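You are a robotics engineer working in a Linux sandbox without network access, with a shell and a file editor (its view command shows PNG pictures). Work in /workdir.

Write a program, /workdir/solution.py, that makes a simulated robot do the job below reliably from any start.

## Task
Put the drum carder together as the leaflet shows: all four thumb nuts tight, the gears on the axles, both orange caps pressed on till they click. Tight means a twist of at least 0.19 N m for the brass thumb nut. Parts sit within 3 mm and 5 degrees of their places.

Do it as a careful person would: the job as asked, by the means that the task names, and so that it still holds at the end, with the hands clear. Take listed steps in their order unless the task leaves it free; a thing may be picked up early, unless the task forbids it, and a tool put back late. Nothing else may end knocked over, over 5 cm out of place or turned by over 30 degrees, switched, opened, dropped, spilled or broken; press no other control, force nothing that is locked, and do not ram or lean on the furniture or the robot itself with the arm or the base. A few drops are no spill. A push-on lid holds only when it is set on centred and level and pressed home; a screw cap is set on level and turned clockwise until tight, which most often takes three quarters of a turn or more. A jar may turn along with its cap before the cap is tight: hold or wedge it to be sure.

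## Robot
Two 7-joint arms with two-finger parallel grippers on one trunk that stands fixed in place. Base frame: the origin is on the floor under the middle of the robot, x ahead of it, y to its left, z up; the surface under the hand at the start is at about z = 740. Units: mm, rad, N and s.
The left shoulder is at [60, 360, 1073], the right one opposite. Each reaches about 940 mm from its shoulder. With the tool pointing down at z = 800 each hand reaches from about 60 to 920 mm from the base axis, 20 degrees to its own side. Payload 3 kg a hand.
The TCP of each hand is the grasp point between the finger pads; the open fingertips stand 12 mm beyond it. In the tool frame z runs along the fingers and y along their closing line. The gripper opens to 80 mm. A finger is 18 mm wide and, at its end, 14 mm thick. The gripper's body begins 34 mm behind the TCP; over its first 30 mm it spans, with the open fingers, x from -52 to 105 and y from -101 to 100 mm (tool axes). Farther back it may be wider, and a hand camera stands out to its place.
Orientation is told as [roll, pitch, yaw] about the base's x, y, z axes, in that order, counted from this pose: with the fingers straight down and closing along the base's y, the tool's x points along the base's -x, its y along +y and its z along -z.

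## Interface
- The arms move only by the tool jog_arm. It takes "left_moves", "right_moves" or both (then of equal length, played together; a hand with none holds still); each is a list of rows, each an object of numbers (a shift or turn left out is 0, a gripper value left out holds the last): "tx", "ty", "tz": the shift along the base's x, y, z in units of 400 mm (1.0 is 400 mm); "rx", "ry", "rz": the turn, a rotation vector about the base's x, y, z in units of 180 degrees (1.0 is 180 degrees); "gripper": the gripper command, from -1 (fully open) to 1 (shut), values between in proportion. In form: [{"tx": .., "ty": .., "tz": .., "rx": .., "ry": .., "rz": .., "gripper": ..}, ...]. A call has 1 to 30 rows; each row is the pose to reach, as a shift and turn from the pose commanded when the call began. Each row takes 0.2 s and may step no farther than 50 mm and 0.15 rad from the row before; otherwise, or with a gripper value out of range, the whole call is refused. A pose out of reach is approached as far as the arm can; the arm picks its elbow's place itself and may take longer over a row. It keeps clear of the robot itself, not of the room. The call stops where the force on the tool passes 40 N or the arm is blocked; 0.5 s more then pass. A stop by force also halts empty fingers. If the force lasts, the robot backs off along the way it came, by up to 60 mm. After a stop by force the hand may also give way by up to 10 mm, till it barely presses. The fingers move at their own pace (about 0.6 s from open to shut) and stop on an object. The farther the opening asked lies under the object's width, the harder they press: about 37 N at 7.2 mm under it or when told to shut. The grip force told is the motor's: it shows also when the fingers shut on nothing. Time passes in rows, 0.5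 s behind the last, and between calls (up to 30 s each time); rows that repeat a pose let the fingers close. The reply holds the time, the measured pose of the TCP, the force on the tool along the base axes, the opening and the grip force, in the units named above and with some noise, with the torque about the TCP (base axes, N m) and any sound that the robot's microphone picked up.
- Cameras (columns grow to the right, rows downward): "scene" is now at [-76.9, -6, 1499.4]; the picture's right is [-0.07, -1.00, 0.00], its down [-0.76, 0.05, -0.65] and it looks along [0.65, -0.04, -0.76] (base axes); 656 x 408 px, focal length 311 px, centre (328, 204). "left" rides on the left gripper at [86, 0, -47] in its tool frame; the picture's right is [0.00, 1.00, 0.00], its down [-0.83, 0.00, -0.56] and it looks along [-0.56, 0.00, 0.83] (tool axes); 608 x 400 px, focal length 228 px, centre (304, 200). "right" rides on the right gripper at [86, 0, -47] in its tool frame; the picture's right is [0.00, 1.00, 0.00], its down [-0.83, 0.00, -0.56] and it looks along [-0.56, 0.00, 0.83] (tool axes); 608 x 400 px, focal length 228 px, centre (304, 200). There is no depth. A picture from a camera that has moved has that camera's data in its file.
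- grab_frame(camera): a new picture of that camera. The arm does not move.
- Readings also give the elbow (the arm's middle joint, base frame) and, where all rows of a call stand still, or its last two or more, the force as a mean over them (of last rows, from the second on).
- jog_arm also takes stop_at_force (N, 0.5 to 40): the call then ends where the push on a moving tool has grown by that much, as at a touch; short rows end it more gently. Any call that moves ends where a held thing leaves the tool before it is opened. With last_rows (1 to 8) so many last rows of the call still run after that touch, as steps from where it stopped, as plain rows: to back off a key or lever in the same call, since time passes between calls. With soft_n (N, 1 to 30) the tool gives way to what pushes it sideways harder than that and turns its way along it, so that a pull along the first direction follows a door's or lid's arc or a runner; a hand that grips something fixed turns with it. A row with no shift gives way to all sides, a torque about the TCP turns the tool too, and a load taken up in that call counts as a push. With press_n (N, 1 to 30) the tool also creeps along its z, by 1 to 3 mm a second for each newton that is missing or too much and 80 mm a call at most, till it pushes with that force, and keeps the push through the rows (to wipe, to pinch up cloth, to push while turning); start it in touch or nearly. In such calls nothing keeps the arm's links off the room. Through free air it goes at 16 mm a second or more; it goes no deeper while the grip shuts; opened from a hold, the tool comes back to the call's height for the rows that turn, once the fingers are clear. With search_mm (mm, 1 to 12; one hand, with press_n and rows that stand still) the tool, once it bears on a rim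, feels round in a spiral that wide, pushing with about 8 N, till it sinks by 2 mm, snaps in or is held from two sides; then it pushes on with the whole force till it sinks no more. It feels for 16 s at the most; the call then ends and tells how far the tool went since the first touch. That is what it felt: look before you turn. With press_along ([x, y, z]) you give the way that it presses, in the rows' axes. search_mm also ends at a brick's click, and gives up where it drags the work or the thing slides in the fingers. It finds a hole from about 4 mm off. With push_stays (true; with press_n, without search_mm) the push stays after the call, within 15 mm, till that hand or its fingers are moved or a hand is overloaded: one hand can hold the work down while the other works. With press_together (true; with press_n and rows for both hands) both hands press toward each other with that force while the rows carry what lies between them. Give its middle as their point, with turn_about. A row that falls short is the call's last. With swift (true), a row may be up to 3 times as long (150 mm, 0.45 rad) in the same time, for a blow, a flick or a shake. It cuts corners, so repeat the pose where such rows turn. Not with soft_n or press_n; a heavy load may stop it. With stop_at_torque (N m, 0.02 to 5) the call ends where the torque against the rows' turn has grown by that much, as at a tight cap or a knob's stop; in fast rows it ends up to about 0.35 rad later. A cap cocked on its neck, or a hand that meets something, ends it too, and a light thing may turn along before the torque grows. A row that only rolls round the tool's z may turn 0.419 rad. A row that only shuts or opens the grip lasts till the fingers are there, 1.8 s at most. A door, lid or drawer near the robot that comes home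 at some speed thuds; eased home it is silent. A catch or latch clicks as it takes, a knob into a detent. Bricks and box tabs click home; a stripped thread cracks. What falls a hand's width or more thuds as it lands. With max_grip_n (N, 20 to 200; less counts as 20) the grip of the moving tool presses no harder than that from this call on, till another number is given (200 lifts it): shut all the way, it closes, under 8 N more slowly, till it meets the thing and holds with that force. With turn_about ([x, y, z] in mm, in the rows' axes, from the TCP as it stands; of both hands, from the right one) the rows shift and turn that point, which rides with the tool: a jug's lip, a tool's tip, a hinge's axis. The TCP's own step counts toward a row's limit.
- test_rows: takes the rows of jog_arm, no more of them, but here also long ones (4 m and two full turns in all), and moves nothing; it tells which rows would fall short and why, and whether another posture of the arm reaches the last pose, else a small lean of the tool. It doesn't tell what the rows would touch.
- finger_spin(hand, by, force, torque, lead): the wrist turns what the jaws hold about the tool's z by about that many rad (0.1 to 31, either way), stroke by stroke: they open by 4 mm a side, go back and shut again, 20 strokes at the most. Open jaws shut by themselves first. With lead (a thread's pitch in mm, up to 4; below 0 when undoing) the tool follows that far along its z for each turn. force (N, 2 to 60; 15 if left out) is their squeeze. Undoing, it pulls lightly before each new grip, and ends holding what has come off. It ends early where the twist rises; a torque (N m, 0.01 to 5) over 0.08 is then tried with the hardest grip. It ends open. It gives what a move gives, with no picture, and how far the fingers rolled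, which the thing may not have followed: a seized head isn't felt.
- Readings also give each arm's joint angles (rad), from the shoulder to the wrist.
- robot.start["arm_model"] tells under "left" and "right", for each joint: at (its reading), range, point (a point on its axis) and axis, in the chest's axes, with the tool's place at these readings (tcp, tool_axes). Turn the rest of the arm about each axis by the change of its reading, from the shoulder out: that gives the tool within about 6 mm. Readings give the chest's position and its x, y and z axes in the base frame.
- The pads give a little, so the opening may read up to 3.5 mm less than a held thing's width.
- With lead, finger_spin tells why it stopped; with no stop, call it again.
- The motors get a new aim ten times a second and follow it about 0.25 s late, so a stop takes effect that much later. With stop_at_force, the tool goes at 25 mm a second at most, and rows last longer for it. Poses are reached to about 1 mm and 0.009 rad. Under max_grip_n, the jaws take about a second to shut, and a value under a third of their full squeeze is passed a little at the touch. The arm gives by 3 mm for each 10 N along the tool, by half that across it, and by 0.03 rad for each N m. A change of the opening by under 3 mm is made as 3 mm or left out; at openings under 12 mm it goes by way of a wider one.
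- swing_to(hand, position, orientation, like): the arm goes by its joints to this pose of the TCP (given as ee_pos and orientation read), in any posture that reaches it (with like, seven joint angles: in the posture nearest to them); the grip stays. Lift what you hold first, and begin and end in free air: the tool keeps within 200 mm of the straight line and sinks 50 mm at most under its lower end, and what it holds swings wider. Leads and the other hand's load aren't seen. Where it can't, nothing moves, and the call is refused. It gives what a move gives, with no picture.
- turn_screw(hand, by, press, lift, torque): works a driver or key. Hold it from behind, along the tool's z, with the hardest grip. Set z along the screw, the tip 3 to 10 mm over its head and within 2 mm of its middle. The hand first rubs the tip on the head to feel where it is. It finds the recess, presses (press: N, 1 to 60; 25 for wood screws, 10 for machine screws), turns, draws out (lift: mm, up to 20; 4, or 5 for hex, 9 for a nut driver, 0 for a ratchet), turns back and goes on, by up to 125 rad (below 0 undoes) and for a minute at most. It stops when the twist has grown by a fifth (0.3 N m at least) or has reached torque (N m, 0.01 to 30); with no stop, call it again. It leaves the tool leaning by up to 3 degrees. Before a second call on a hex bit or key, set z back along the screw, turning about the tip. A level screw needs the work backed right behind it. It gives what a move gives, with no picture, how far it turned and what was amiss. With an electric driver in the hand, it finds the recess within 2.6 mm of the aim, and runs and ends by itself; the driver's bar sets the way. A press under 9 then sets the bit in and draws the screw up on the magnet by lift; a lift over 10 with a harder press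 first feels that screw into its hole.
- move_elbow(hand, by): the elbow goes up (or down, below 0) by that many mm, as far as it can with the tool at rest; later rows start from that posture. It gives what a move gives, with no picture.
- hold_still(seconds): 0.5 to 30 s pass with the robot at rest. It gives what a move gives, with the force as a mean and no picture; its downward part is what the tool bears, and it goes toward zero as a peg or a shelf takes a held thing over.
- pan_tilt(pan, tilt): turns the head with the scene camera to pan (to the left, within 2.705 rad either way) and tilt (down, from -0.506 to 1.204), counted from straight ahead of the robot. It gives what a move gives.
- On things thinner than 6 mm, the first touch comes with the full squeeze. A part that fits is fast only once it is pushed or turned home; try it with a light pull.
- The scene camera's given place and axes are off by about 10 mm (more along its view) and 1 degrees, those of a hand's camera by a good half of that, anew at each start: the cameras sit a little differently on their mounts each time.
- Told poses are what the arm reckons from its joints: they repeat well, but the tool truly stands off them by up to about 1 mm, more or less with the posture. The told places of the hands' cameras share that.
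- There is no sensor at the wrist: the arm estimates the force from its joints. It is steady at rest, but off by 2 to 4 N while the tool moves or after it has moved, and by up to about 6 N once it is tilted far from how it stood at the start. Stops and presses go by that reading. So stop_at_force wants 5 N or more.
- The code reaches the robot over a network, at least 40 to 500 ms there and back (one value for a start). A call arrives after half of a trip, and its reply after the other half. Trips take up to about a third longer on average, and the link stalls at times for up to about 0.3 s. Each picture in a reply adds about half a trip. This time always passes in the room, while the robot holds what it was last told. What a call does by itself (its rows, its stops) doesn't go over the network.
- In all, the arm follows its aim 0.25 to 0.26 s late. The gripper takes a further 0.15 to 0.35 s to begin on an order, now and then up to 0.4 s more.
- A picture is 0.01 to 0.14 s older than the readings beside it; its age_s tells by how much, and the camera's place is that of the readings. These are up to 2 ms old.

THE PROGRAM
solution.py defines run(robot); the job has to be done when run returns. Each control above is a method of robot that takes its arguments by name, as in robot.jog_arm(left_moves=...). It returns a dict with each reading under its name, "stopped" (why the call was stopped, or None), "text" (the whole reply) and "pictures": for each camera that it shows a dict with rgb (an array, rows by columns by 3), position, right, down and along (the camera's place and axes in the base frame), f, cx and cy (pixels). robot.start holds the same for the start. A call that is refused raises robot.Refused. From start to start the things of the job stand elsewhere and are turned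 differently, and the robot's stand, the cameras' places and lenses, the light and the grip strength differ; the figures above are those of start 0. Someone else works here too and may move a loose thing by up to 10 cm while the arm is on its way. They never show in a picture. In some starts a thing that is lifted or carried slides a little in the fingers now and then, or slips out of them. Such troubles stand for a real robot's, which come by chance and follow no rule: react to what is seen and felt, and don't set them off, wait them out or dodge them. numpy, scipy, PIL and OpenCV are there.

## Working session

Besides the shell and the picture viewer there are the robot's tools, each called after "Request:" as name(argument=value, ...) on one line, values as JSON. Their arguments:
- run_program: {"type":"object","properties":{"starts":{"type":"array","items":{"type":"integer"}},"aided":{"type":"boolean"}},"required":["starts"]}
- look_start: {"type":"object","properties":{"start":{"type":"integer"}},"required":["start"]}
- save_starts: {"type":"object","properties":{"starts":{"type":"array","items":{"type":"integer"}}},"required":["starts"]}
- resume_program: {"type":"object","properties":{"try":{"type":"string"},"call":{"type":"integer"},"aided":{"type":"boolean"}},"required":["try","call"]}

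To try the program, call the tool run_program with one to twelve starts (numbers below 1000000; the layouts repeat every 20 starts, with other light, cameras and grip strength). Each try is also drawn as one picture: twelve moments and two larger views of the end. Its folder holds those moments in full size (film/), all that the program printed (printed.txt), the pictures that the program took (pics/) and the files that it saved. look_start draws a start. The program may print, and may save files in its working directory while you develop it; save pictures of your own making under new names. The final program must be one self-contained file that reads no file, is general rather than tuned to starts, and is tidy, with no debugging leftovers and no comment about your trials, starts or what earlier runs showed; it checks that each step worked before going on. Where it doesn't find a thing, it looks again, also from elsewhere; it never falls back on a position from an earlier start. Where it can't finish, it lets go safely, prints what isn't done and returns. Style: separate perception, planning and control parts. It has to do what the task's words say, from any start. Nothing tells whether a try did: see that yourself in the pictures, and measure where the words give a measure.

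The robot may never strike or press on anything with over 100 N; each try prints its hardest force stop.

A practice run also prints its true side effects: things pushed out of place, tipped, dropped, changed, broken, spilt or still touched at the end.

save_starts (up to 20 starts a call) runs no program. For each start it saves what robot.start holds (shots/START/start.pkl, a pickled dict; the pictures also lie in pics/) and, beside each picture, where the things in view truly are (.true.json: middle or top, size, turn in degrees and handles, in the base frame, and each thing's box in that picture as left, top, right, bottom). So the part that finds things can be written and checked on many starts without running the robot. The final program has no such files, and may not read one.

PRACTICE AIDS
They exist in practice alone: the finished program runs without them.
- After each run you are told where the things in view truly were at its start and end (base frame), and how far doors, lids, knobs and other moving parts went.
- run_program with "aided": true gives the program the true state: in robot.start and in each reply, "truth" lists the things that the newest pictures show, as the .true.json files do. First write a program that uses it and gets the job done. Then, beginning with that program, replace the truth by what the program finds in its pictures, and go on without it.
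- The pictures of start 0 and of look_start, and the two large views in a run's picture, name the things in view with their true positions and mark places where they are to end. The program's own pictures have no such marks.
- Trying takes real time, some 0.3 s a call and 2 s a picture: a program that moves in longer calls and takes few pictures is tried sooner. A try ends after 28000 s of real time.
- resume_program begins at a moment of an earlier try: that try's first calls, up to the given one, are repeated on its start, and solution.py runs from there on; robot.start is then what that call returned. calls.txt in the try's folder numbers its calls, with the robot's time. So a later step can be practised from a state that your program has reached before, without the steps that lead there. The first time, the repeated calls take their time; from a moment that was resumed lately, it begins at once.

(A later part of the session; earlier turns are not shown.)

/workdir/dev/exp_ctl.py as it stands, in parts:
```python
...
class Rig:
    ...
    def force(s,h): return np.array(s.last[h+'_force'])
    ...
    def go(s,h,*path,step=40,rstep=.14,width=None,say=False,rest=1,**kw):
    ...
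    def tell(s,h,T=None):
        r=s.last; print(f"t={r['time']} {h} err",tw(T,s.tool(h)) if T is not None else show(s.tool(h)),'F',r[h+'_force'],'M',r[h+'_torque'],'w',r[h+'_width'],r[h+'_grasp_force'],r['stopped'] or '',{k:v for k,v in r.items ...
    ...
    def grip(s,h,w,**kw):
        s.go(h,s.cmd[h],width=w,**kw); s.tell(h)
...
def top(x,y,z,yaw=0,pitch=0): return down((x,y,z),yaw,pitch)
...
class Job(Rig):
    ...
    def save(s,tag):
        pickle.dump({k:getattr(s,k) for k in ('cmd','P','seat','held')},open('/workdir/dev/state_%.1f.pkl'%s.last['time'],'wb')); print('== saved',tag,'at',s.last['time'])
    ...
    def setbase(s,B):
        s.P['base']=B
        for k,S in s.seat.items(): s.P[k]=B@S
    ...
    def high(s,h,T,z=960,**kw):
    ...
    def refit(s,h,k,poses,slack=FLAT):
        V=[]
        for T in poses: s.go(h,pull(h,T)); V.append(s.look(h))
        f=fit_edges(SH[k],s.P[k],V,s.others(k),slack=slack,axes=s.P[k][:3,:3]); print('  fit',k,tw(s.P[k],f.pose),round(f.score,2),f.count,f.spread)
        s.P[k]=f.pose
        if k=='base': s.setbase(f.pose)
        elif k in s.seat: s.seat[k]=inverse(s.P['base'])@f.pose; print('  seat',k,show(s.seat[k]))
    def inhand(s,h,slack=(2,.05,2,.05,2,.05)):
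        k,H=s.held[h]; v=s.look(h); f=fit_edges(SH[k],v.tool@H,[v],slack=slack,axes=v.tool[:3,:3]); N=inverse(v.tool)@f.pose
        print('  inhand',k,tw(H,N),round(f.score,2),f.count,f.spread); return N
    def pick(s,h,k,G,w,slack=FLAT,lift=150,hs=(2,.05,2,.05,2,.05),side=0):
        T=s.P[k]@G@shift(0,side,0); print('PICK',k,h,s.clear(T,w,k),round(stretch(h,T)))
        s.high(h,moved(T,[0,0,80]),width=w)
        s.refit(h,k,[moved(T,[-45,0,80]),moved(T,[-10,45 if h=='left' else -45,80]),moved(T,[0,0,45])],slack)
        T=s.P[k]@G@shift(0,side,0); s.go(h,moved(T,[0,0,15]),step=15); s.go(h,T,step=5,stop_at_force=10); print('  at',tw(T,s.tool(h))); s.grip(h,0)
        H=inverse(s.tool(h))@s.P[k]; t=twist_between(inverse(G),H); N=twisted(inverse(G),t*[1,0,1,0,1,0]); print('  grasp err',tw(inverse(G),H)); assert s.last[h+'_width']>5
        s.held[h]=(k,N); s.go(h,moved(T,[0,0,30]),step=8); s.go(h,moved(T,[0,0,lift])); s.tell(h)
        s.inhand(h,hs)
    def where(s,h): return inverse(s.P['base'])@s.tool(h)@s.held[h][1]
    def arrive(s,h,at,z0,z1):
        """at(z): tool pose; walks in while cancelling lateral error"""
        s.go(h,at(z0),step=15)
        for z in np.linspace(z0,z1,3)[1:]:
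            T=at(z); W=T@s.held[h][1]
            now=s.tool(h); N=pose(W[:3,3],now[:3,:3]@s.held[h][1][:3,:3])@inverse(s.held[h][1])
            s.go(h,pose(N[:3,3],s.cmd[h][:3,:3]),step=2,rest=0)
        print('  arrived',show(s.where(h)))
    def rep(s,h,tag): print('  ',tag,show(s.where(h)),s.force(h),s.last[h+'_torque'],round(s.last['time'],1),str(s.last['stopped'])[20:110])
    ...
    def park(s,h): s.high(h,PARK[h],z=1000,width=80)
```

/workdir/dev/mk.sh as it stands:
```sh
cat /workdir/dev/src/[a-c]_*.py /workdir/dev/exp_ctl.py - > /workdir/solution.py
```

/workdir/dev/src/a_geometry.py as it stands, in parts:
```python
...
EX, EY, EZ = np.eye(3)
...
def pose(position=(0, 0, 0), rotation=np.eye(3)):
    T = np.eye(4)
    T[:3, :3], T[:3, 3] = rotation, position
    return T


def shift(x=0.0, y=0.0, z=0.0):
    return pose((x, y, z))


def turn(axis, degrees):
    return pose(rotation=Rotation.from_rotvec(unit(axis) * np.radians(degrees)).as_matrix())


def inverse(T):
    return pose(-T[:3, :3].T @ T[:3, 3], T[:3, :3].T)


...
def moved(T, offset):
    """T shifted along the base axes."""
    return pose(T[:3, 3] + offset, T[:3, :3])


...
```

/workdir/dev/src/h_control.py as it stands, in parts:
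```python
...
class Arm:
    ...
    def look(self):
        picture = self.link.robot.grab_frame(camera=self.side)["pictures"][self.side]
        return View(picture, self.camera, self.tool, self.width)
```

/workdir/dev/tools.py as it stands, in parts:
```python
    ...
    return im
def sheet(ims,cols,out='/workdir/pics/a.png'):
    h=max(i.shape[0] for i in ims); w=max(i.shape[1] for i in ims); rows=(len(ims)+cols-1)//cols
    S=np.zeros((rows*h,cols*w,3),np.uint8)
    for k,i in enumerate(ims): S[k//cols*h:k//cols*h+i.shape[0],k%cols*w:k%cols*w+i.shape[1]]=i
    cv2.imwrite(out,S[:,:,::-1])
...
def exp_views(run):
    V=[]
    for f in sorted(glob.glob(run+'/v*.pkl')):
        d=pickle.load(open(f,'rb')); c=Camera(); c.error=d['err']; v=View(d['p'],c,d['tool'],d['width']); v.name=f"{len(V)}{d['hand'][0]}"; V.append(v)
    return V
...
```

```bash
cd /workdir; cat > dev/m1.txt <<'E'
def note(g): return g.last['text'][g.last['text'].index('head pan')+32:][:260]
def backstop(g):
    T=g.P['base']@top(-16,51,76,-90); h='right'
    g.high(h,moved(g.P['base']@top(-16,57,76,-90),[0,0,60]),z=1000,width=80)
    g.go(h,g.P['base']@top(-16,57,76,-90),step=15,stop_at_force=10); g.go(h,T,step=3); g.tell(h,T)
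def leave(g):
    h='right'; g.go(h,g.P['base']@top(-16,57,76,-90),step=3); g.go(h,moved(g.cmd[h],[0,0,70]),step=20); g.park(h)
def slide(g,h,k,S,entry,w,hover,look):
    H=g.held[h][1]; at=lambda z: g.P['base']@moved(S,-EY*z)@inverse(H)
    T=at(hover); g.high(h,moved(T,[0,0,80]))
    B=g.P['base'][:3,:3]
    g.refit(h,look,[moved(T,B@[-40,10,80]),moved(T,B@[40,10,80]),moved(T,B@[0,0,70]),T],slack=(2,2,1,1,.01,1))
    S=pose((g.seat[look]@shift(0,S[1,3],0))[:3,3],S[:3,:3]); g.inhand(h)
    backstop(g); g.look('right'); g.save('hover '+k)
    g.arrive(h,at,entry+7,entry+2)
    depth=lambda:(g.where(h)[:3,3]-S[:3,3])@-EY
    for n in range(3):
        st=g.go(h,moved(g.cmd[h],B@EY*(3+depth())),step=3,stop_at_force=6); g.rep(h,'descend'); print('     R',g.force('right')); g.look(h)
        if depth()<3.5: break
        g.go(h,g.cmd[h],rest=2,press_n=10,search_mm=3,press_along=list(B@EY)); g.rep(h,'search'); print('     R',g.force('right'),note(g)); g.look(h)
        if depth()<3.5: break
    else: raise SystemExit
    return S
def run(robot):
    g=Job(robot)
    g.park('right'); h='left'
    k='black'; S=shift(18,-59,56.5); G=turn(EY,12)@top(0,-2,5,-90,30)
    g.pick(h,k,G,60,slack=(3,3,1.5,.3,3,1)); S=slide(g,h,k,S@turn(EY,-12),49,56,58,'large')
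    g.grip(h,56); g.held[h]=None; g.seat[k]=S; g.setbase(g.P['base']); g.go(h,moved(g.cmd[h],g.cmd[h][:3,2]*-40),step=10); g.look(h); leave(g); g.save('black')
E
sh dev/mk.sh < dev/m1.txt; python -c "import solution"
```

```text
(no output)
```

Request:
resume_program(try="020_start0", call=338)

```text
start 0: the program ran to its end; ended at 745 s after 39 calls; force stops 0; side effects: none; picture: runs/023_start0/film.png
truly, at the start (base frame, mm): carder side wall middle [727.0, 132.0, 781.0], turned -18.0 degrees; green bearing rail middle [698.0, 46.0, 761.0], turned -18.0 degrees; carder side wall middle [712.0, 88.0, 781.0], turned -18.0 degrees; green bearing rail middle [686.0, 8.0, 761.0], turned -18.0 degrees; carder feed chute middle [541.0, 177.0, 769.0], turned -108.0 degrees; large carding drum middle [589.0, -349.0, 797.0], turned -108.0 degrees; small carding drum middle [405.0, -320.0, 777.0], turned -108.0 degrees; packer brush bar middle [500.0, 52.0, 759.0], turned -108.0 degrees; red drum guard middle [516.0, 104.0, 759.0], turned -108.0 degrees; large white gear middle [440.0, -131.0, 799.0], turned -108.0 degrees; black crank gear middle [395.0, -222.0, 787.0], turned -108.0 degrees; brass thumb nut middle [396.0, 17.0, 748.0], turned -128.0 degrees; brass thumb nut middle [422.0, 87.0, 748.0], turned -174.0 degrees; brass thumb nut middle [419.0, 170.0, 747.0], turned 180.0 degrees; brass thumb nut middle [494.0, -218.0, 754.0], turned -161.0 degrees; orange axle cap middle [599.0, 118.0, 755.0], turned -108.0 degrees
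truly, at the end (base frame, mm): carder side wall middle [612.0, -134.0, 799.0], turned -108.0 degrees; green bearing rail middle [677.0, -154.0, 836.0], turned -108.0 degrees; carder side wall middle [677.0, -155.0, 799.0], turned -108.0 degrees; green bearing rail middle [612.0, -134.0, 836.0], turned -108.0 degrees; carder feed chute middle [673.0, -55.0, 790.0], turned -108.0 degrees; large carding drum middle [617.0, -154.0, 824.0], turned -108.0 degrees; small carding drum middle [638.0, -88.0, 824.0], turned -108.0 degrees; packer brush bar middle [622.0, -213.0, 848.0], turned -108.0 degrees; red drum guard middle [664.0, -82.0, 848.0], turned -108.0 degrees; large white gear middle [440.0, -131.0, 799.0], turned -108.0 degrees; black crank gear middle [567.0, -140.0, 811.0], turned -108.0 degrees; brass thumb nut middle [396.0, 17.0, 748.0], turned -128.0 degrees; brass thumb nut middle [422.0, 87.0, 748.0], turned -173.0 degrees; brass thumb nut middle [419.0, 170.0, 747.0], turned 180.0 degrees; brass thumb nut middle [635.0, -61.0, 860.0], turned 175.0 degrees; orange axle cap middle [599.0, 118.0, 755.0], turned -108.0 degrees
PICK black left [(10.0, 'white'), (33.4, 'board'), (123.5, 'large')] 558
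  fit black [-0.67 -0.19 -1.78 -2.44  1.13  0.02] 0.79 347 [0.1  0.09 0.29 0.17 0.4  0.23]
  at [-0.6  -0.14 -0.07  0.43  0.09 -0.07]
t=698.3 left err [ 406.4 -226.4  802.5] zyx [ -23.41  -29.22 -169.4 ] F [-0.8, 0.7, -1.0] M [0.02, -0.29, -0.04] w 41.9 37.0  {}
  grasp err [ 0.19 -0.03  0.27  0.15  0.   -0.08]
t=701.5 left err [ 406.3 -226.6  951.7] zyx [ -23.41  -29.22 -169.4 ] F [-0.9, -0.4, -0.1] M [0.08, -0.2, 0.03] w 41.9 37.1  {}
  inhand black [-1.95  0.03  1.09 -0.   -0.77  0.  ] 0.66 80 [0.36 0.05 0.24 0.05 0.3  0.05]
  fit large [-1.13 -0.4   1.29  0.21  0.65 -0.14] 0.77 705 [0.06 0.08 0.09 0.12 0.01 0.07]
  seat large [18.74 -0.94 57.79] zyx [-0.14 -0.   -0.68]
  inhand black [-0.36  0.02 -0.09 -0.   -1.53  0.01] 0.66 73 [0.36 0.05 0.23 0.05 0.29 0.05]
t=722.7 right err [-0.14 -0.11  0.1   0.05 -0.08 -0.38] F [0.5, 0.1, -0.3] M [0.08, -0.03, -0.06] w 80.0 0.1  {}
== saved hover black at 722.7
  arrived [  18.76 -111.78   57.9 ] zyx [ -0.34 -11.83  -0.2 ]
   descend [ 18.72 -60.96  57.05] zyx [ -0.34 -11.83  -0.2 ] [-1.7  0.4 -3.6] [-0.06, -0.27, 0.02] 731.3 eft hand): the force on the tool changed by as much as was asked; the commanded pose now l
     R [ 0.2  0.1 -0.3]
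t=733.4 left err [ 579.8 -142.3  829.5] zyx [-18.6  -29.97 180.  ] F [-1.3, -0.2, -1.8] M [0.04, -0.35, 0.02] w 55.8 0.1  {}
== saved black at 745.2
```

```bash
cd /workdir; ls runs/023_start0 runs/023_start0/film | head -60; cat > /tmp/t.py <<'E'
exec(open('dev/tools.py').read())
V=exp_views('runs/023_start0')
ims=[cv2.putText(v.rgb[::-1,::-1].copy(),v.name,(3,14),0,.5,(255,255,0),1) for v in V]
sheet(ims[-6:],2,'pics/a.png')
E
python /tmp/t.py
```

```text
runs/023_start0:
calls.txt
film
film.png
pics
printed.txt
solution.py
v000.pkl
v001.pkl
v002.pkl
v003.pkl
v004.pkl
v005.pkl
v006.pkl
v007.pkl
v008.pkl
v009.pkl
v010.pkl
v011.pkl

runs/023_start0/film:
00_676s.png
01_676s.png
02_676s.png
03_712s.png
04_712s.png
05_712s.png
06_712s.png
07_712s.png
08_712s.png
09_745s.png
10_745s.png
11_745s.png
```

View /workdir/pics/a.png

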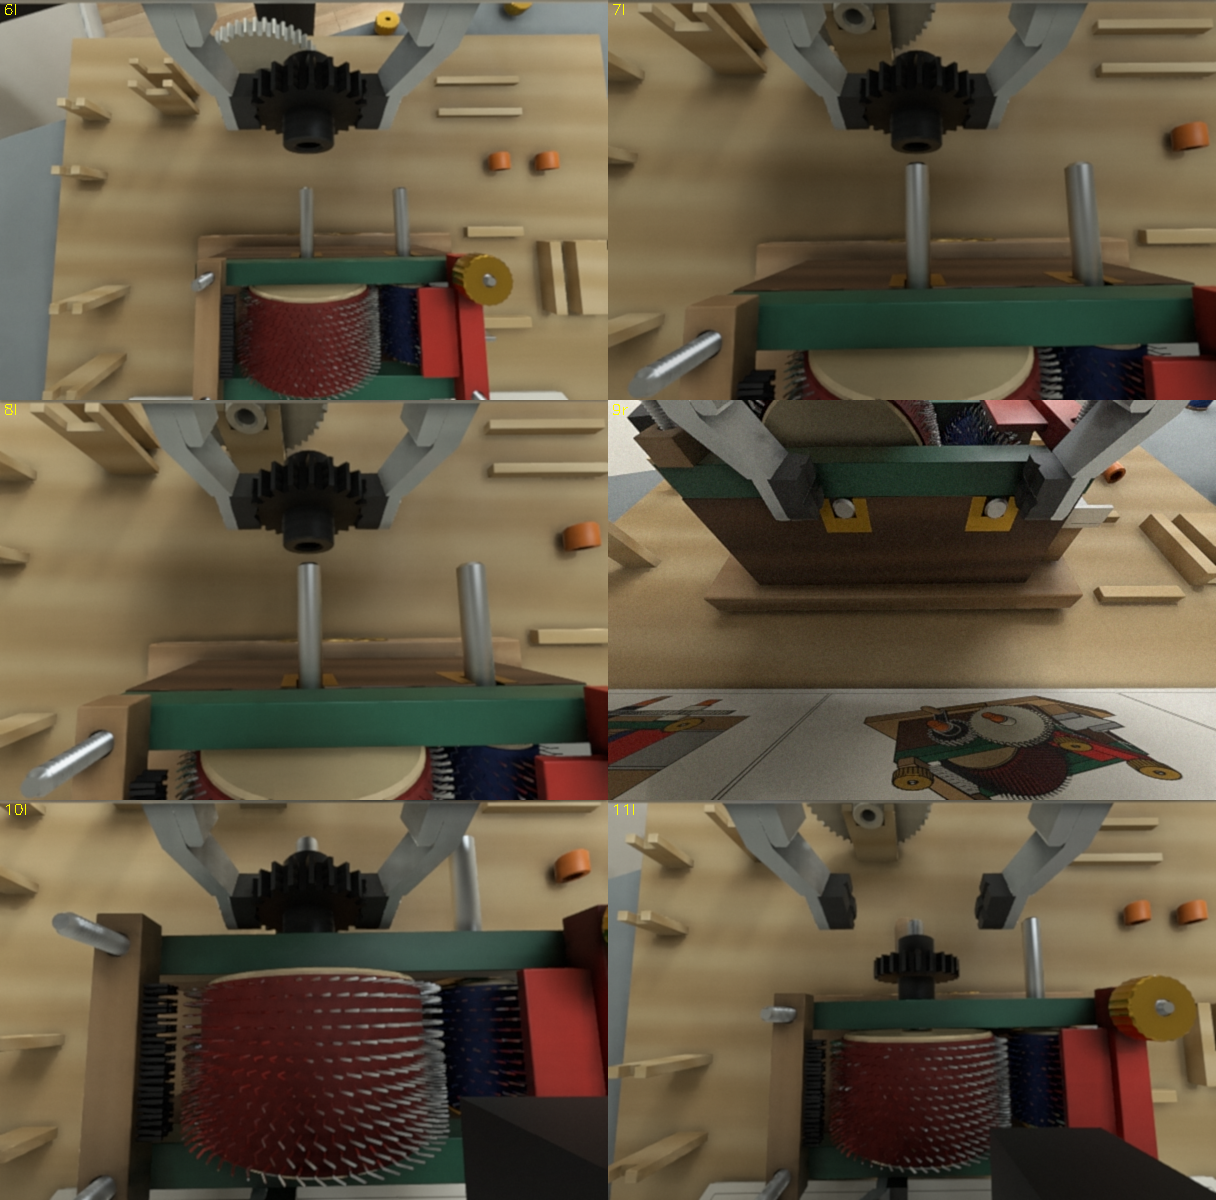

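```bash
cd /workdir; tail -2 runs/023_start0/calls.txt; python - <<'E'
s=open('dev/m1.txt').read()
s=s[:s.index('def run')]
s=s.replace("def backstop(g):","def backstop(g,x=-16):\n    g.bx=x").replace("top(-16,","top(g.bx,").replace("def slide(g,h,k,S,entry,w,hover,look):","def slide(g,h,k,S,entry,w,hover,look,bx=-16):").replace("backstop(g); g.look","backstop(g,bx); g.look")
s+='''def run(robot):
    g=Job(robot); h='left'
    k='white'; S=shift(-51,-59,56.5); G=turn(EY,-50)@top(0,0,37,180)
    g.high(h,moved(g.P[k]@G,[0,0,120]),width=30)
    g.pick(h,k,G,30,slack=(3,3,1.5,.3,.01,1)); S=slide(g,h,k,S,49,20,58,'small',15)
    g.grip(h,20); g.held[h]=None; g.seat[k]=S; g.setbase(g.P['base']); g.go(h,moved(g.cmd[h],g.cmd[h][:3,2]*-40),step=10); g.look(h); leave(g); g.save('white')
    k='cap1'; S=shift(-51,-85.5,56.5); g.pick(h,k,top(0,-4,7.5,-90,25),34,slack=(3,3,.3,.1,.01,3))
    H=g.held[h][1]; at=lambda z: g.P['base']@moved(S,-EY*z)@inverse(H); B=g.P['base'][:3,:3]
    T=at(25); g.high(h,moved(T,[0,0,80])); g.refit(h,'small',[moved(T,B@[-40,10,60]),moved(T,B@[40,10,60]),T],slack=(2,2,1,1,.01,1))
    S=shift(*(g.seat['small']@shift(0,-85.5,0))[:3,3]); g.inhand(h); backstop(g); g.arrive(h,at,22,16); g.save('cap hover'); g.look(h)
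    g.go(h,at(-2),step=2,stop_at_force=6); g.rep(h,'touch'); g.look(h)
    for i in range(9):
        g.go(h,moved(g.cmd[h],B@EY*2)); g.rep(h,'push'); print(g.force('right'),note(g))
        if np.linalg.norm(g.force(h))>33: break
    g.look(h); g.go(h,moved(g.cmd[h],-B@EY*.33*np.linalg.norm(g.force(h))*.5)); g.grip(h,34); g.look(h)
'''
open('dev/m1.txt','w').write(s)
E
sh dev/mk.sh < dev/m1.txt; python -c "import solution"
```

```text
376 738.9 s jog_arm
377 745.2 s jog_arm
```

Request:
resume_program(try="023_start0", call=377)

```text
start 0: the program ran to its end; ended at 903 s after 90 calls; force stops 0; side effects: dc guard is still touched; picture: runs/024_start0/film.png
truly, at the start (base frame, mm): carder side wall middle [727.0, 132.0, 781.0], turned -18.0 degrees; green bearing rail middle [698.0, 46.0, 761.0], turned -18.0 degrees; carder side wall middle [712.0, 88.0, 781.0], turned -18.0 degrees; green bearing rail middle [686.0, 8.0, 761.0], turned -18.0 degrees; carder feed chute middle [541.0, 177.0, 769.0], turned -108.0 degrees; large carding drum middle [589.0, -349.0, 797.0], turned -108.0 degrees; small carding drum middle [405.0, -320.0, 777.0], turned -108.0 degrees; packer brush bar middle [500.0, 52.0, 759.0], turned -108.0 degrees; red drum guard middle [516.0, 104.0, 759.0], turned -108.0 degrees; large white gear middle [440.0, -131.0, 799.0], turned -108.0 degrees; black crank gear middle [395.0, -222.0, 787.0], turned -108.0 degrees; brass thumb nut middle [396.0, 17.0, 748.0], turned -128.0 degrees; brass thumb nut middle [422.0, 87.0, 748.0], turned -174.0 degrees; brass thumb nut middle [419.0, 170.0, 747.0], turned 180.0 degrees; brass thumb nut middle [494.0, -218.0, 754.0], turned -161.0 degrees; orange axle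 cap middle [599.0, 118.0, 755.0], turned -108.0 degrees
truly, at the end (base frame, mm): carder side wall middle [623.0, -135.0, 799.0], turned -112.0 degrees; green bearing rail middle [686.0, -160.0, 839.0], turned -112.0 degrees; carder side wall middle [686.0, -161.0, 801.0], turned -112.0 degrees; green bearing rail middle [622.0, -135.0, 837.0], turned -112.0 degrees; carder feed chute middle [689.0, -62.0, 791.0], turned -112.0 degrees; large carding drum middle [625.0, -155.0, 824.0], turned -113.0 degrees; small carding drum middle [652.0, -92.0, 824.0], turned -113.0 degrees; packer brush bar middle [626.0, -213.0, 850.0], turned -112.0 degrees; red drum guard middle [677.0, -86.0, 850.0], turned -112.0 degrees; large white gear middle [613.0, -76.0, 823.0], turned -113.0 degrees; black crank gear middle [577.0, -135.0, 810.0], turned -112.0 degrees; brass thumb nut middle [396.0, 17.0, 748.0], turned -128.0 degrees; brass thumb nut middle [422.0, 87.0, 748.0], turned -174.0 degrees; brass thumb nut middle [419.0, 170.0, 747.0], turned 180.0 degrees; brass thumb nut middle [650.0, -64.0, 861.0], turned 171.0 degrees; orange axle cap middle [599.0, 118.0, 755.0], turned -108.0 degrees
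-177.08] F [-5.7, 5.7, -2.3] M [-0.27, 0.05, 0.23] w 18.9 0.1  {}
== saved white at 838.4
PICK cap1 left [(1.5, 'board'), (9.7, 'cap0'), (46.5, 'small')] 455
  fit cap1 [ 0.06  0.23 -0.19  0.    0.    0.09] 0.85 161 [0.1  0.11 0.26 0.1  0.01 0.81]
  at [ 0.44 -0.46 -0.01 -0.22  0.15  0.11]
t=858.4 left err [579.9  70.7 763. ] zyx [-17.68 -24.92 179.71] F [-0.9, -0.3, -0.6] M [0.17, -0.26, -0.05] w 16.1 36.8  {}
  grasp err [-0.49 -0.33 -0.25  0.19  0.08  0.21]
t=861.7 left err [579.1  70.9 912.7] zyx [-17.68 -24.92 179.83] F [0.0, -0.6, -1.7] M [0.04, -0.2, 0.11] w 16.1 37.0  {}
  inhand cap1 [-1.02  0.    1.   -0.    0.43  0.  ] 0.8 36 [0.85 0.05 0.6  0.05 0.91 0.05]
  fit small [ 1.82  0.31  0.31  0.03  0.06 -0.28] 0.3 165 [0.12 0.18 0.4  0.49 0.01 0.19]
  seat small [-50.5    1.26  58.01] zyx [0.14 0.   1.89]
  inhand cap1 [-0.96  0.02  0.81 -0.    0.12  0.  ] 0.78 36 [0.83 0.05 0.61 0.05 0.94 0.05]
t=882.1 right err [ 6.96 -3.21  8.9   1.21 -1.27 -1.74] F [12.1, -6.2, 13.4] M [0.78, -0.25, -0.6] w 79.7 0.1  {}
  arrived [ -50.19 -100.     55.19] zyx [ 0.36 -0.19 -0.17]
== saved cap hover at 885.6
   touch [-50.4  -90.71  54.57] zyx [ 0.36 -0.19 -0.17] [-0.4  0.1 -1.1] [0.0, -0.14, -0.04] 888.2 ft hand): the force on the tool changed by as much as was asked; the commanded pose now li
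   push [-50.69 -89.85  55.16] zyx [ 0.41 -0.09 -0.17] [-4.7  3.  -0.6] [-0.01, -0.26, 0.01] 889.7 
[ 1.5 -2.2 -1. ] 
   push [-50.64 -89.74  54.96] zyx [ 0.43 -0.03 -0.28] [-9.6  5.  -0.1] [0.01, -0.26, 0.04] 890.9 
[ 1.8 -2.  -1.1] 
   push [-50.85 -89.09  54.85] zyx [ 0.32 -0.04 -0.4 ] [-13.2   6.4  -1.1] [0.03, -0.22, 0.08] 892.0 
[ 2.8 -2.  -0.8] 
   push [-50.62 -87.23  54.94] zyx [ 0.43 -0.03 -0.46] [-15.1   7.7  -0.7] [0.03, -0.22, 0.1] 893.1 
[ 5.2 -2.7 -1.4] 
   push [-50.62 -86.28  54.94] zyx [ 0.43 -0.03 -0.46] [-16.    8.7  -0.5] [0.06, -0.26, 0.15] 894.3 
[ 6.8 -3.2 -2.1] 
   push [-50.46 -85.18  54.63] zyx [ 0.43 -0.03 -0.46] [-19.4   9.9  -0.8] [0.12, -0.4, 0.2] 895.5 
[ 8.5 -4.2 -2.7] 
   push [-50.01 -84.    54.62] zyx [ 0.43 -0.03 -0.57] [-21.9  11.1  -0.1] [0.1, -0.45, 0.22] 896.7 
[10.2 -5.3 -3.1] 
   push [-50.13 -82.67  54.52] zyx [ 0.49 -0.03 -0.57] [-24.8  11.9   1.1] [0.01, -0.39, 0.21] 897.9 
[12.6 -5.5 -3.2] 
   push [-49.83 -82.05  54.21] zyx [ 0.54  0.07 -0.69] [-27.1  13.5   2. ] [-0.02, -0.37, 0.25] 899.1 
[13.6 -6.2 -3.5] 
t=902.2 left err [584.2 -71.4 828.3] zyx [-17.68 -24.58 179.83] F [-1.8, 0.3, -0.7] M [0.05, -0.3, 0.11] w 34.1 0.1  {}
```

```bash
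cd /workdir; head -20 runs/024_start0/printed.txt | cut -c1-250; cat > /tmp/t.py <<'E'
exec(open('dev/tools.py').read())
V=exp_views('runs/024_start0'); print(len(V))
ims=[cv2.putText(v.rgb[::-1,::-1].copy(),v.name,(3,14),0,.5,(255,255,0),1) for v in V]
sheet([ims[i] for i in (8,10,11,12,13,len(V)-4,len(V)-2,len(V)-1)],2,'pics/a.png')
E
python /tmp/t.py
```

```text
PICK white left [(19.0, 'small'), (26.1, 'large'), (28.0, 'black')] 469
  fit white [-0.74 -1.1   2.53  0.16  0.48 -0.42] 0.87 356 [0.14 0.08 0.41 0.13 0.01 0.12]
  at [ 0.27  0.26  0.98 -0.21  0.35 -0.08]
t=766.3 left err [ 449.4 -105.3  826.7] zyx [-107.69  -50.31  178.91] F [-0.1, 1.5, -0.4] M [-0.09, 0.09, 0.19] w 9.9 37.1  {}
  grasp err [-0.8   0.12  0.97  0.2  -0.31  0.08]
t=769.6 left err [ 448.9 -105.4  976.8] zyx [-107.58  -50.19  178.91] F [-0.7, 0.5, -2.8] M [-0.16, 0.11, 0.04] w 9.9 37.3  {}
  inhand white [-0.77 -0.06 -0.69 -0.02 -0.   -0.03] 0.89 78 [0.32 0.04 0.3  0.05 2.   0.05]
  fit small [-0.78 -1.17  1.21 -0.61 -1.86  0.42] 0.71 239 [0.13 0.26 0.35 0.43 0.01 0.15]
  seat small [-49.64  -0.37  57.71] zyx [ 0.42 -0.01  1.96]
  inhand white [-0.22 -0.05 -0.73 -0.01  0.   -0.02] 0.88 78 [0.31 0.04 0.3  0.05 2.   0.05]
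t=790.6 right err [ 1.02 -0.45  0.56 -0.08 -0.1  -0.15] F [1.9, -0.7, -0.9] M [0.06, -0.02, 0.15] w 80.0 0.0  {}
== saved hover white at 790.6
  arrived [ -49.39 -110.23   57.19] zyx [ 0.24 -0.22 -0.02]
   descend [ -49.   -108.53   56.08] zyx [ 0.24 -0.22 -0.02] [-0.8  1.3 -2.6] [-0.21, 0.24, 0.08] 795.8 ft hand): the force on the tool changed by as much as was asked; the commanded pose now li
     R [ 0.7 -0.7 -0.5]
   search [-49.84 -67.47  60.93] zyx [0.13 0.64 0.46] [-1.5  1.2 -3.3] [-0.16, 0.09, 0.12] 807.0 ft hand): it sank and bears again, or is held from two sides; the commanded pose is now th
     R [ 1.2 -0.7 -0.4] stopped in row 3 (left hand): it sank and bears again, or is held from two sides; the commanded pose is now the measured one
   descend [-50.12 -66.94  60.63] zyx [0.13 0.64 0.46] [-2.6  1.7 -2.3] [-0.17, -0.02, 0.18] 808.5 ft hand): the force on the tool changed by as much as was asked; the commanded pose now li
     R [ 1.1 -1.2 -0.4]
   search [-52.38 -60.59  62.05] zyx [-0.02 -2.36  1.43] [-1.8  2.9 -2.6] [-0.21, 0.15, 0.06] 824.5 ft hand): it sank and bears again, or is held from two sides; the commanded pose is now th
27
```

View /workdir/pics/a.png

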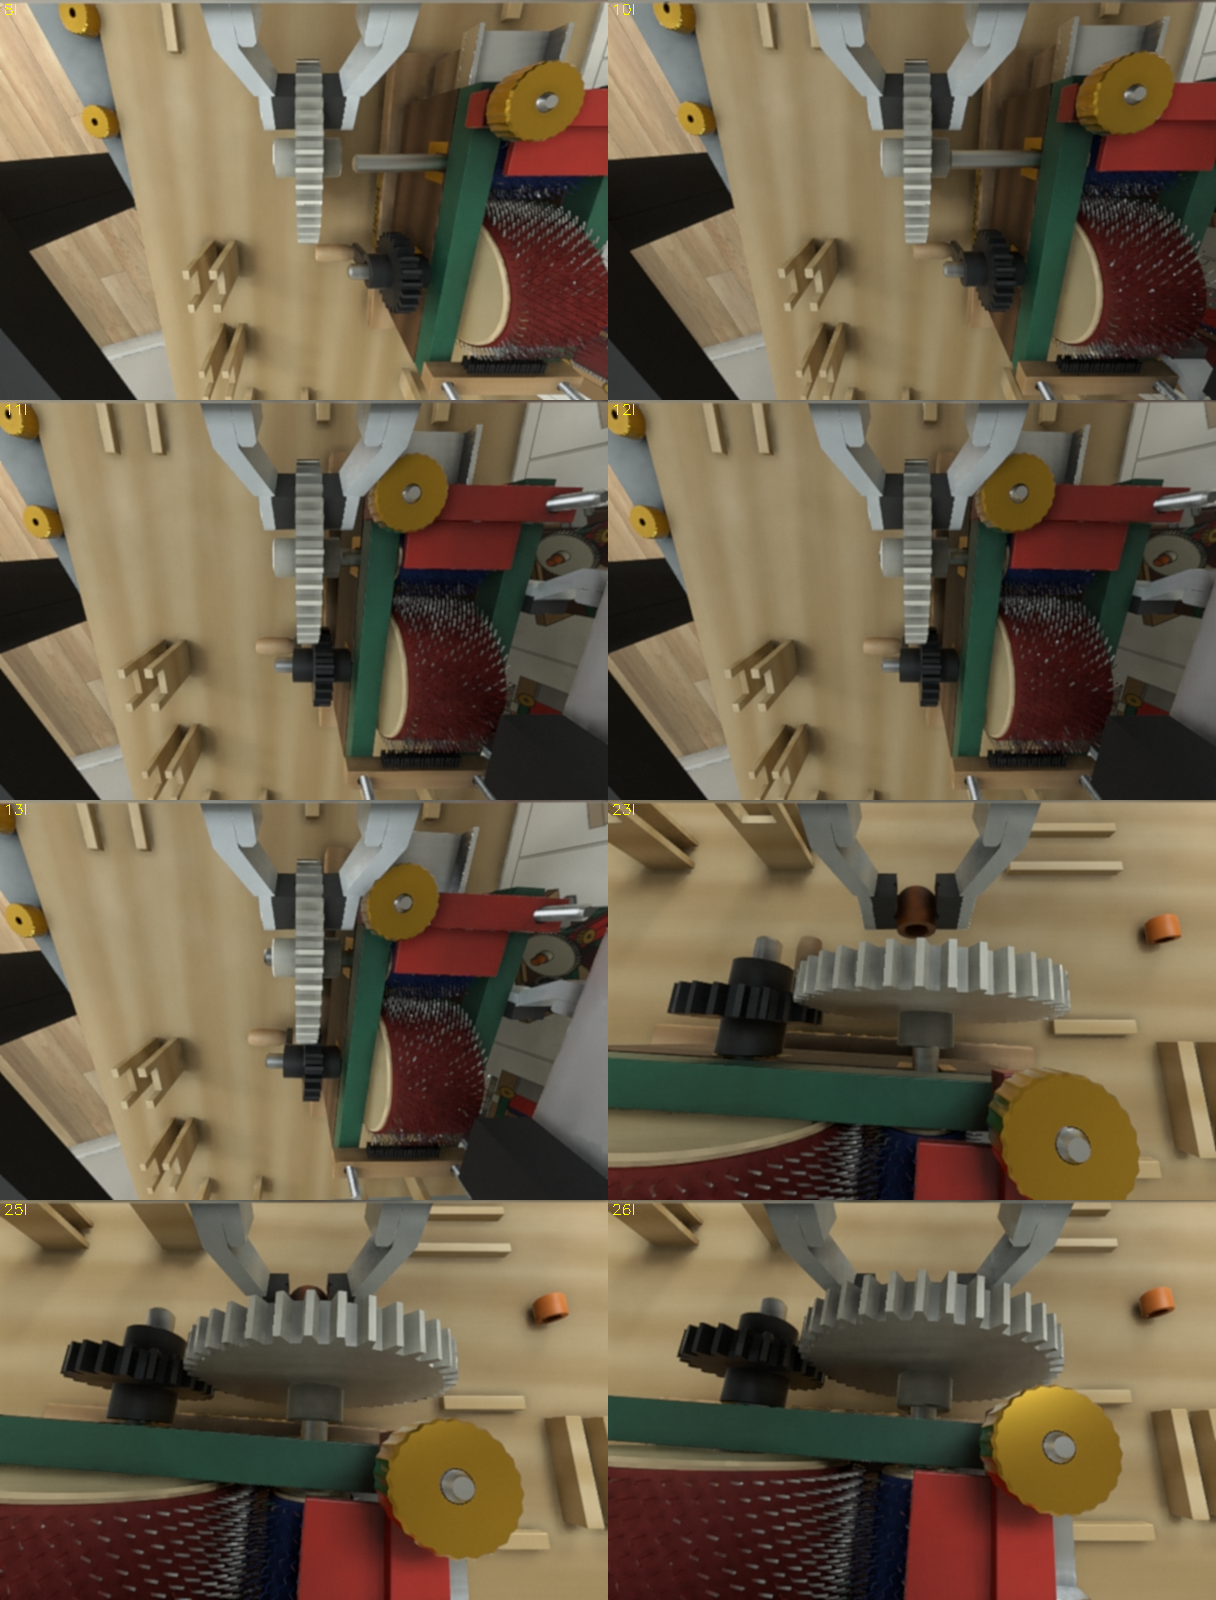

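```bash
cd /workdir; python - <<'E'
s=open('dev/m1.txt').read()
s=s[:s.index('def run')]
s+='''def run(robot):
    g=Job(robot); h='left'
    k='white'; S=shift(-51,-59,56.5); G=turn(EY,5)@top(0,0,37,180)
    g.high(h,moved(g.P[k]@G,[0,0,120]),width=30)
    g.pick(h,k,G,30,slack=(3,3,1.5,.3,.01,1))
    H=g.held[h][1]; at=lambda z: g.P['base']@moved(S,-EY*z)@inverse(H)
    T=at(58); g.high(h,moved(T,[0,0,80])); B=g.P['base'][:3,:3]
    g.refit(h,'base',[moved(T,B@[-40,10,80]),moved(T,B@[40,10,80]),moved(T,B@[0,0,70])])
    g.refit(h,'small',[moved(T,B@[-40,10,80]),moved(T,B@[40,10,80]),moved(T,B@[0,0,70]),T],slack=(2,2,1,1,.01,1))
    S=pose((g.seat['small']@shift(0,S[1,3],0))[:3,3],S[:3,:3]); g.inhand(h); backstop(g); g.arrive(h,at,56,51)
    depth=lambda:(g.where(h)[:3,3]-S[:3,3])@-EY
    st=g.go(h,moved(g.cmd[h],B@EY*(depth()-41)),step=3,stop_at_force=6); g.rep(h,'descend')
    if st:
        g.go(h,g.cmd[h],rest=2,press_n=5,search_mm=3,press_along=list(B@EY)); g.rep(h,'search'); print('     R',g.force('right'),note(g)); g.look(h)
    leave(g)
    st=g.go(h,moved(g.cmd[h],B@EY*(depth()+1)),step=3,stop_at_force=6); g.rep(h,'descend'); g.look(h)
    g.grip(h,18); g.held[h]=None; g.seat[k]=S; g.setbase(g.P['base']); g.go(h,moved(g.cmd[h],g.cmd[h][:3,2]*-40),step=10); g.look(h); g.save('white')
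    for k,x,ax,ge in (('cap1',-51,'small','white'),('cap0',18,'large','black')):
        S=shift(x,-85.5,56.5); g.pick(h,k,top(0,-4,7.5,-90,25),34,slack=(3,3,.3,.1,.01,3))
        H=g.held[h][1]; at=lambda z: g.P['base']@moved(S,-EY*z)@inverse(H); B=g.P['base'][:3,:3]
        T=at(25); g.high(h,moved(T,[0,0,100])); W=[moved(T,B@[-40,-50,100]),moved(T,B@[40,-50,100]),moved(T,B@[0,-40,40])]
        g.refit(h,'base',W); g.refit(h,ge,W,slack=(2,3,1,1,.01,1)); g.go(h,T)
        c=g.seat[ge][:3,3]; S=shift(c[0],-85.5,c[2]); g.inhand(h); backstop(g); g.arrive(h,at,22,16); g.save('cap hover'); g.look(h)
        g.go(h,at(-2),step=2,stop_at_force=6); g.rep(h,'touch'); g.look(h)
        for i in range(12):
            g.go(h,moved(g.cmd[h],B@EY*2)); g.rep(h,'push'); print(g.force('right'),note(g))
            if np.linalg.norm(g.force(h))>32: break
        g.look(h); g.go(h,moved(g.cmd[h],-B@EY*.33*np.linalg.norm(g.force(h))*.8)); g.grip(h,34); g.look(h); g.held[h]=None; g.seat[k]=S
        g.go(h,moved(g.cmd[h],g.cmd[h][:3,2]*-40),step=10); g.go(h,moved(g.cmd[h],B@[0,-40,20])); g.look(h); leave(g)
'''
open('dev/m1.txt','w').write(s)
E
sh dev/mk.sh < dev/m1.txt; python -c "import solution"
```

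```text
(no output)
```

Request:
resume_program(try="023_start0", call=377)

```text
start 0: the program crashed; ended at 914 s after 113 calls; force stops 1, the hardest at 40 N; side effects: none; picture: runs/025_start0/film.png
truly, at the start (base frame, mm): carder side wall middle [727.0, 132.0, 781.0], turned -18.0 degrees; green bearing rail middle [698.0, 46.0, 761.0], turned -18.0 degrees; carder side wall middle [712.0, 88.0, 781.0], turned -18.0 degrees; green bearing rail middle [686.0, 8.0, 761.0], turned -18.0 degrees; carder feed chute middle [541.0, 177.0, 769.0], turned -108.0 degrees; large carding drum middle [589.0, -349.0, 797.0], turned -108.0 degrees; small carding drum middle [405.0, -320.0, 777.0], turned -108.0 degrees; packer brush bar middle [500.0, 52.0, 759.0], turned -108.0 degrees; red drum guard middle [516.0, 104.0, 759.0], turned -108.0 degrees; large white gear middle [440.0, -131.0, 799.0], turned -108.0 degrees; black crank gear middle [395.0, -222.0, 787.0], turned -108.0 degrees; brass thumb nut middle [396.0, 17.0, 748.0], turned -128.0 degrees; brass thumb nut middle [422.0, 87.0, 748.0], turned -174.0 degrees; brass thumb nut middle [419.0, 170.0, 747.0], turned 180.0 degrees; brass thumb nut middle [494.0, -218.0, 754.0], turned -161.0 degrees; orange axle cap middle [599.0, 118.0, 755.0], turned -108.0 degrees
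truly, at the end (base frame, mm): carder side wall middle [616.0, -134.0, 799.0], turned -109.0 degrees; green bearing rail middle [681.0, -156.0, 836.0], turned -109.0 degrees; carder side wall middle [681.0, -156.0, 799.0], turned -109.0 degrees; green bearing rail middle [616.0, -134.0, 836.0], turned -109.0 degrees; carder feed chute middle [678.0, -57.0, 790.0], turned -109.0 degrees; large carding drum middle [621.0, -154.0, 824.0], turned -109.0 degrees; small carding drum middle [644.0, -90.0, 824.0], turned -109.0 degrees; packer brush bar middle [625.0, -213.0, 848.0], turned -109.0 degrees; red drum guard middle [669.0, -83.0, 848.0], turned -109.0 degrees; large white gear middle [570.0, -59.0, 790.0], turned -121.0 degrees; black crank gear middle [571.0, -138.0, 811.0], turned -109.0 degrees; brass thumb nut middle [396.0, 17.0, 748.0], turned -128.0 degrees; brass thumb nut middle [422.0, 87.0, 748.0], turned -174.0 degrees; brass thumb nut middle [419.0, 170.0, 747.0], turned 180.0 degrees; brass thumb nut middle [641.0, -62.0, 860.0], turned 174.0 degrees; orange axle cap middle [545.0, -93.0, 755.0], turned 69.0 degrees
.05 -0.41 -0.34] [-14.5   5.    2.7] [0.09, -0.15, 0.13] 876.5 
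[ 3.8 -0.8 -0.8] stops so far: 1, the hardest at 40 N
   push [ -49.35 -103.95   61.81] zyx [-0.01 -0.2  -0.29] [-17.    6.6   3.5] [0.08, -0.14, 0.14] 877.6 
[ 5.1 -2.  -0.6] stops so far: 1, the hardest at 40 N
   push [ -49.26 -102.65   62.31] zyx [ 0.03 -0.1  -0.29] [-19.7   7.6   4.3] [0.08, -0.19, 0.19] 878.8 
[ 7.7 -2.2 -1.5] stops so far: 1, the hardest at 40 N
   push [ -49.34 -101.42   62.41] zyx [ 0.03 -0.1  -0.29] [-21.8   8.5   4.6] [0.03, -0.22, 0.1] 879.9 
[ 9.8 -3.  -1.3] stops so far: 1, the hardest at 40 N
   push [ -49.45 -100.1    62.2 ] zyx [ 0.03 -0.1  -0.4 ] [-24.7   9.2   5.1] [0.03, -0.26, 0.17] 881.0 
[12.3 -3.5 -1.2] stops so far: 1, the hardest at 40 N
   push [-49.41 -99.25  62.29] zyx [ 0.03 -0.1  -0.4 ] [-28.2  10.8   5.7] [0.05, -0.16, 0.17] 882.2 
[13.1 -4.6 -1. ] stops so far: 1, the hardest at 40 N
   push [-49.24 -97.52  62.18] zyx [ 0.12 -0.05 -0.52] [-29.8  12.3   6.7] [0.1, -0.22, 0.17] 883.3 
[15.6 -6.3 -1.1] stops so far: 1, the hardest at 40 N
t=886.5 left err [561.7 -65.4 833.8] zyx [-17.57 -25.1  179.71] F [-9.7, 3.3, 1.2] M [0.06, -0.35, 0.03] w 34.1 0.2  {'stops so far': '1, the hardest at 40 N'}
PICK cap0 left [(1.5, 'board'), (9.4, 'cap1'), (73.4, 'white')] 447
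  fit cap0 [ 0.31 -0.29 -0.03  0.    0.   -1.09] 0.09 154 [0.34 0.28 0.29 0.1  0.01 1.79]
  at [-0.54  0.29  0.23  0.14  0.09  0.31]
t=913.5 left err [594.8 118.4 763.4] zyx [ -18.83  -24.87 -179.89] F [-1.3, -0.5, 0.3] M [0.07, -0.28, -0.04] w 0.0 27.8  {'stops so far': '1, the hardest at 40 N'}
  grasp err [ 0.47  0.13  0.46 -0.23  0.13  0.24]
Traceback (most recent call last):
  File "solution.py", line 780, in run
    S=shift(x,-85.5,56.5); g.pick(h,k,top(0,-4,7.5,-90,25),34,slack=(3,3,.3,.1,.01,3))
                           ~~~~~~^^^^^^^^^^^^^^^^^^^^^^^^^^^^^^^^^^^^^^^^^^^^^^^^^^^^^
  File "solution.py", line 705, in pick
    H=inverse(s.tool(h))@s.P[k]; t=twist_between(inverse(G),H); N=twisted(inverse(G),t*[1,0,1,0,1,0]); print('  grasp err',tw(inverse(G),H)); assert s.last[h+'_width']>5
                                                                                                                                                     ^^^^^^^^^^^^^^^^^^^^
AssertionError
```

```bash
cd /workdir; head -32 runs/025_start0/printed.txt | cut -c1-220; cat > /tmp/t.py <<'E'
exec(open('dev/tools.py').read())
V=exp_views('runs/025_start0'); print(len(V))
ims=[cv2.resize(cv2.putText(v.rgb[::-1,::-1].copy(),v.name,(3,14),0,.5,(255,255,0),1),None,fx=.8,fy=.8,interpolation=cv2.INTER_AREA) for v in V]
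sheet([ims[i] for i in (10,11,12,13,14,15)],3,'pics/a.png')
E
python /tmp/t.py
```

```text
PICK white left [(42.8, 'black'), (46.6, 'large'), (56.1, 'brush')] 546
  fit white [-0.9  -1.01  1.09  0.12  0.38  0.25] 0.84 430 [0.14 0.07 0.23 0.1  0.01 0.1 ]
  at [ 0.32  0.34  1.75 -0.11  0.28 -0.  ]
t=766.5 left err [ 439.3 -135.3  838.6] zyx [-107.81    4.81  179.37] F [0.3, -0.2, -0.8] M [0.03, -0.09, -0.02] w 9.9 37.0  {}
  grasp err [ 0.22  0.1   1.33  0.23 -0.19 -0.03]
t=769.9 left err [ 439.3 -135.2  988.5] zyx [-107.81    4.87  179.43] F [0.6, 0.3, -2.6] M [0.0, 0.07, -0.02] w 9.9 36.9  {}
  inhand white [ 0.59 -0.11  0.89 -0.02 -0.01 -0.07] 0.77 78 [0.35 0.04 0.38 0.05 2.   0.05]
  fit base [-1.05 -0.54 -0.03  0.02 -0.01  0.21] 0.7 251 [0.17 0.12 0.18 0.07 0.08 0.07]
  fit small [1.59 0.46 1.03 0.22 0.68 1.33] 0.75 292 [0.14 0.16 0.2  0.2  0.01 0.15]
  seat small [-51.93   1.37  57.53] zyx [ 1.33  0.01 -0.72]
  inhand white [-1.1   0.02  2.17  0.01 -0.    0.02] 0.88 81 [0.34 0.04 0.35 0.05 2.   0.05]
t=797.6 right err [ 0.82 -0.35 -0.18 -0.06  0.02 -0.53] F [2.7, -1.2, -0.6] M [0.22, 0.05, -0.15] w 80.0 0.1  {}
  arrived [ -52.24 -115.73   57.83] zyx [ 0.07 -0.18 -0.  ]
   descend [ -52.24 -115.73   57.83] zyx [ 0.07 -0.18 -0.  ] [ 0.1 -0.1 -1.8] [0.06, 0.02, 0.11] 802.1 
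   descend [ -51.36 -105.77   58.4 ] zyx [ 0.07 -0.18 -0.  ] [-0.4  0.1 -2.4] [0.01, -0.14, 0.04] 813.7 ft hand): the force on the tool changed by as much as was asked; the commanded pose now li
t=815.6 left err [558.8 -65.9 861.3] zyx [-107.86    4.58 -179.71] F [0.4, 0.4, -0.8] M [-0.02, -0.07, -0.02] w 17.7 0.0  {}
== saved white at 817.6
PICK cap1 left [(1.5, 'board'), (9.7, 'cap0'), (47.3, 'small')] 455
  fit cap1 [-0.01  0.27 -0.12  0.    0.   -0.44] 0.85 159 [0.1  0.11 0.26 0.1  0.01 0.81]
  at [ 0.4   0.17 -0.68 -0.01 -0.04 -0.04]
t=837.5 left err [579.9  71.6 762.4] zyx [-18.48 -25.04 180.  ] F [-1.6, -0.1, -0.7] M [0.05, -0.41, -0.01] w 16.1 37.5  {}
  grasp err [-0.04  0.51 -0.76  0.02 -0.04 -0.04]
t=840.8 left err [579.7  72.1 913.5] zyx [-18.48 -24.98 180.  ] F [-0.8, -0.8, -1.9] M [0.06, -0.31, 0.07] w 16.1 36.7  {}
  inhand cap1 [-0.96  0.02  1.07 -0.    0.94  0.  ] 0.74 35 [0.86 0.05 0.62 0.05 0.93 0.05]
  fit base [-0.53  0.39 -0.03 -0.01  0.    0.16] 0.71 180 [0.13 0.13 0.17 0.07 0.07 0.07]
  fit white [ 0.07 -0.03  3.11 -0.96 -2.99 -0.32] 0.41 430 [0.11 0.1  0.29 0.12 0.01 0.12]
  seat white [-50.55 -57.52  61.38] zyx [-0.32  0.01  3.14]
  inhand cap1 [ 1.25 -0.   -0.25  0.   -3.65 -0.  ] 0.61 35 [0.9  0.05 0.65 0.05 1.03 0.05]
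t=867.1 right err [ 1.44 -0.6   0.05  0.11  0.15 -0.52] F [2.1, -0.3, -0.9] M [0.07, -0.06, -0.16] w 80.0 0.4  {'stops so far': '1, the hardest at 40 N'}
  arrived [ -48.6  -107.92   62.22] zyx [-0.07 -0.2  -0.4 ]
== saved cap hover at 870.8
   touch [ -49.19 -106.45   61.11] zyx [-0.1  -0.15 -0.52] [-3.3  1.1  0. ] [-0.03, -0.26, 0.04] 872.6 ft hand): the force on the tool changed by as much as was asked; the commanded pose now li
33
```

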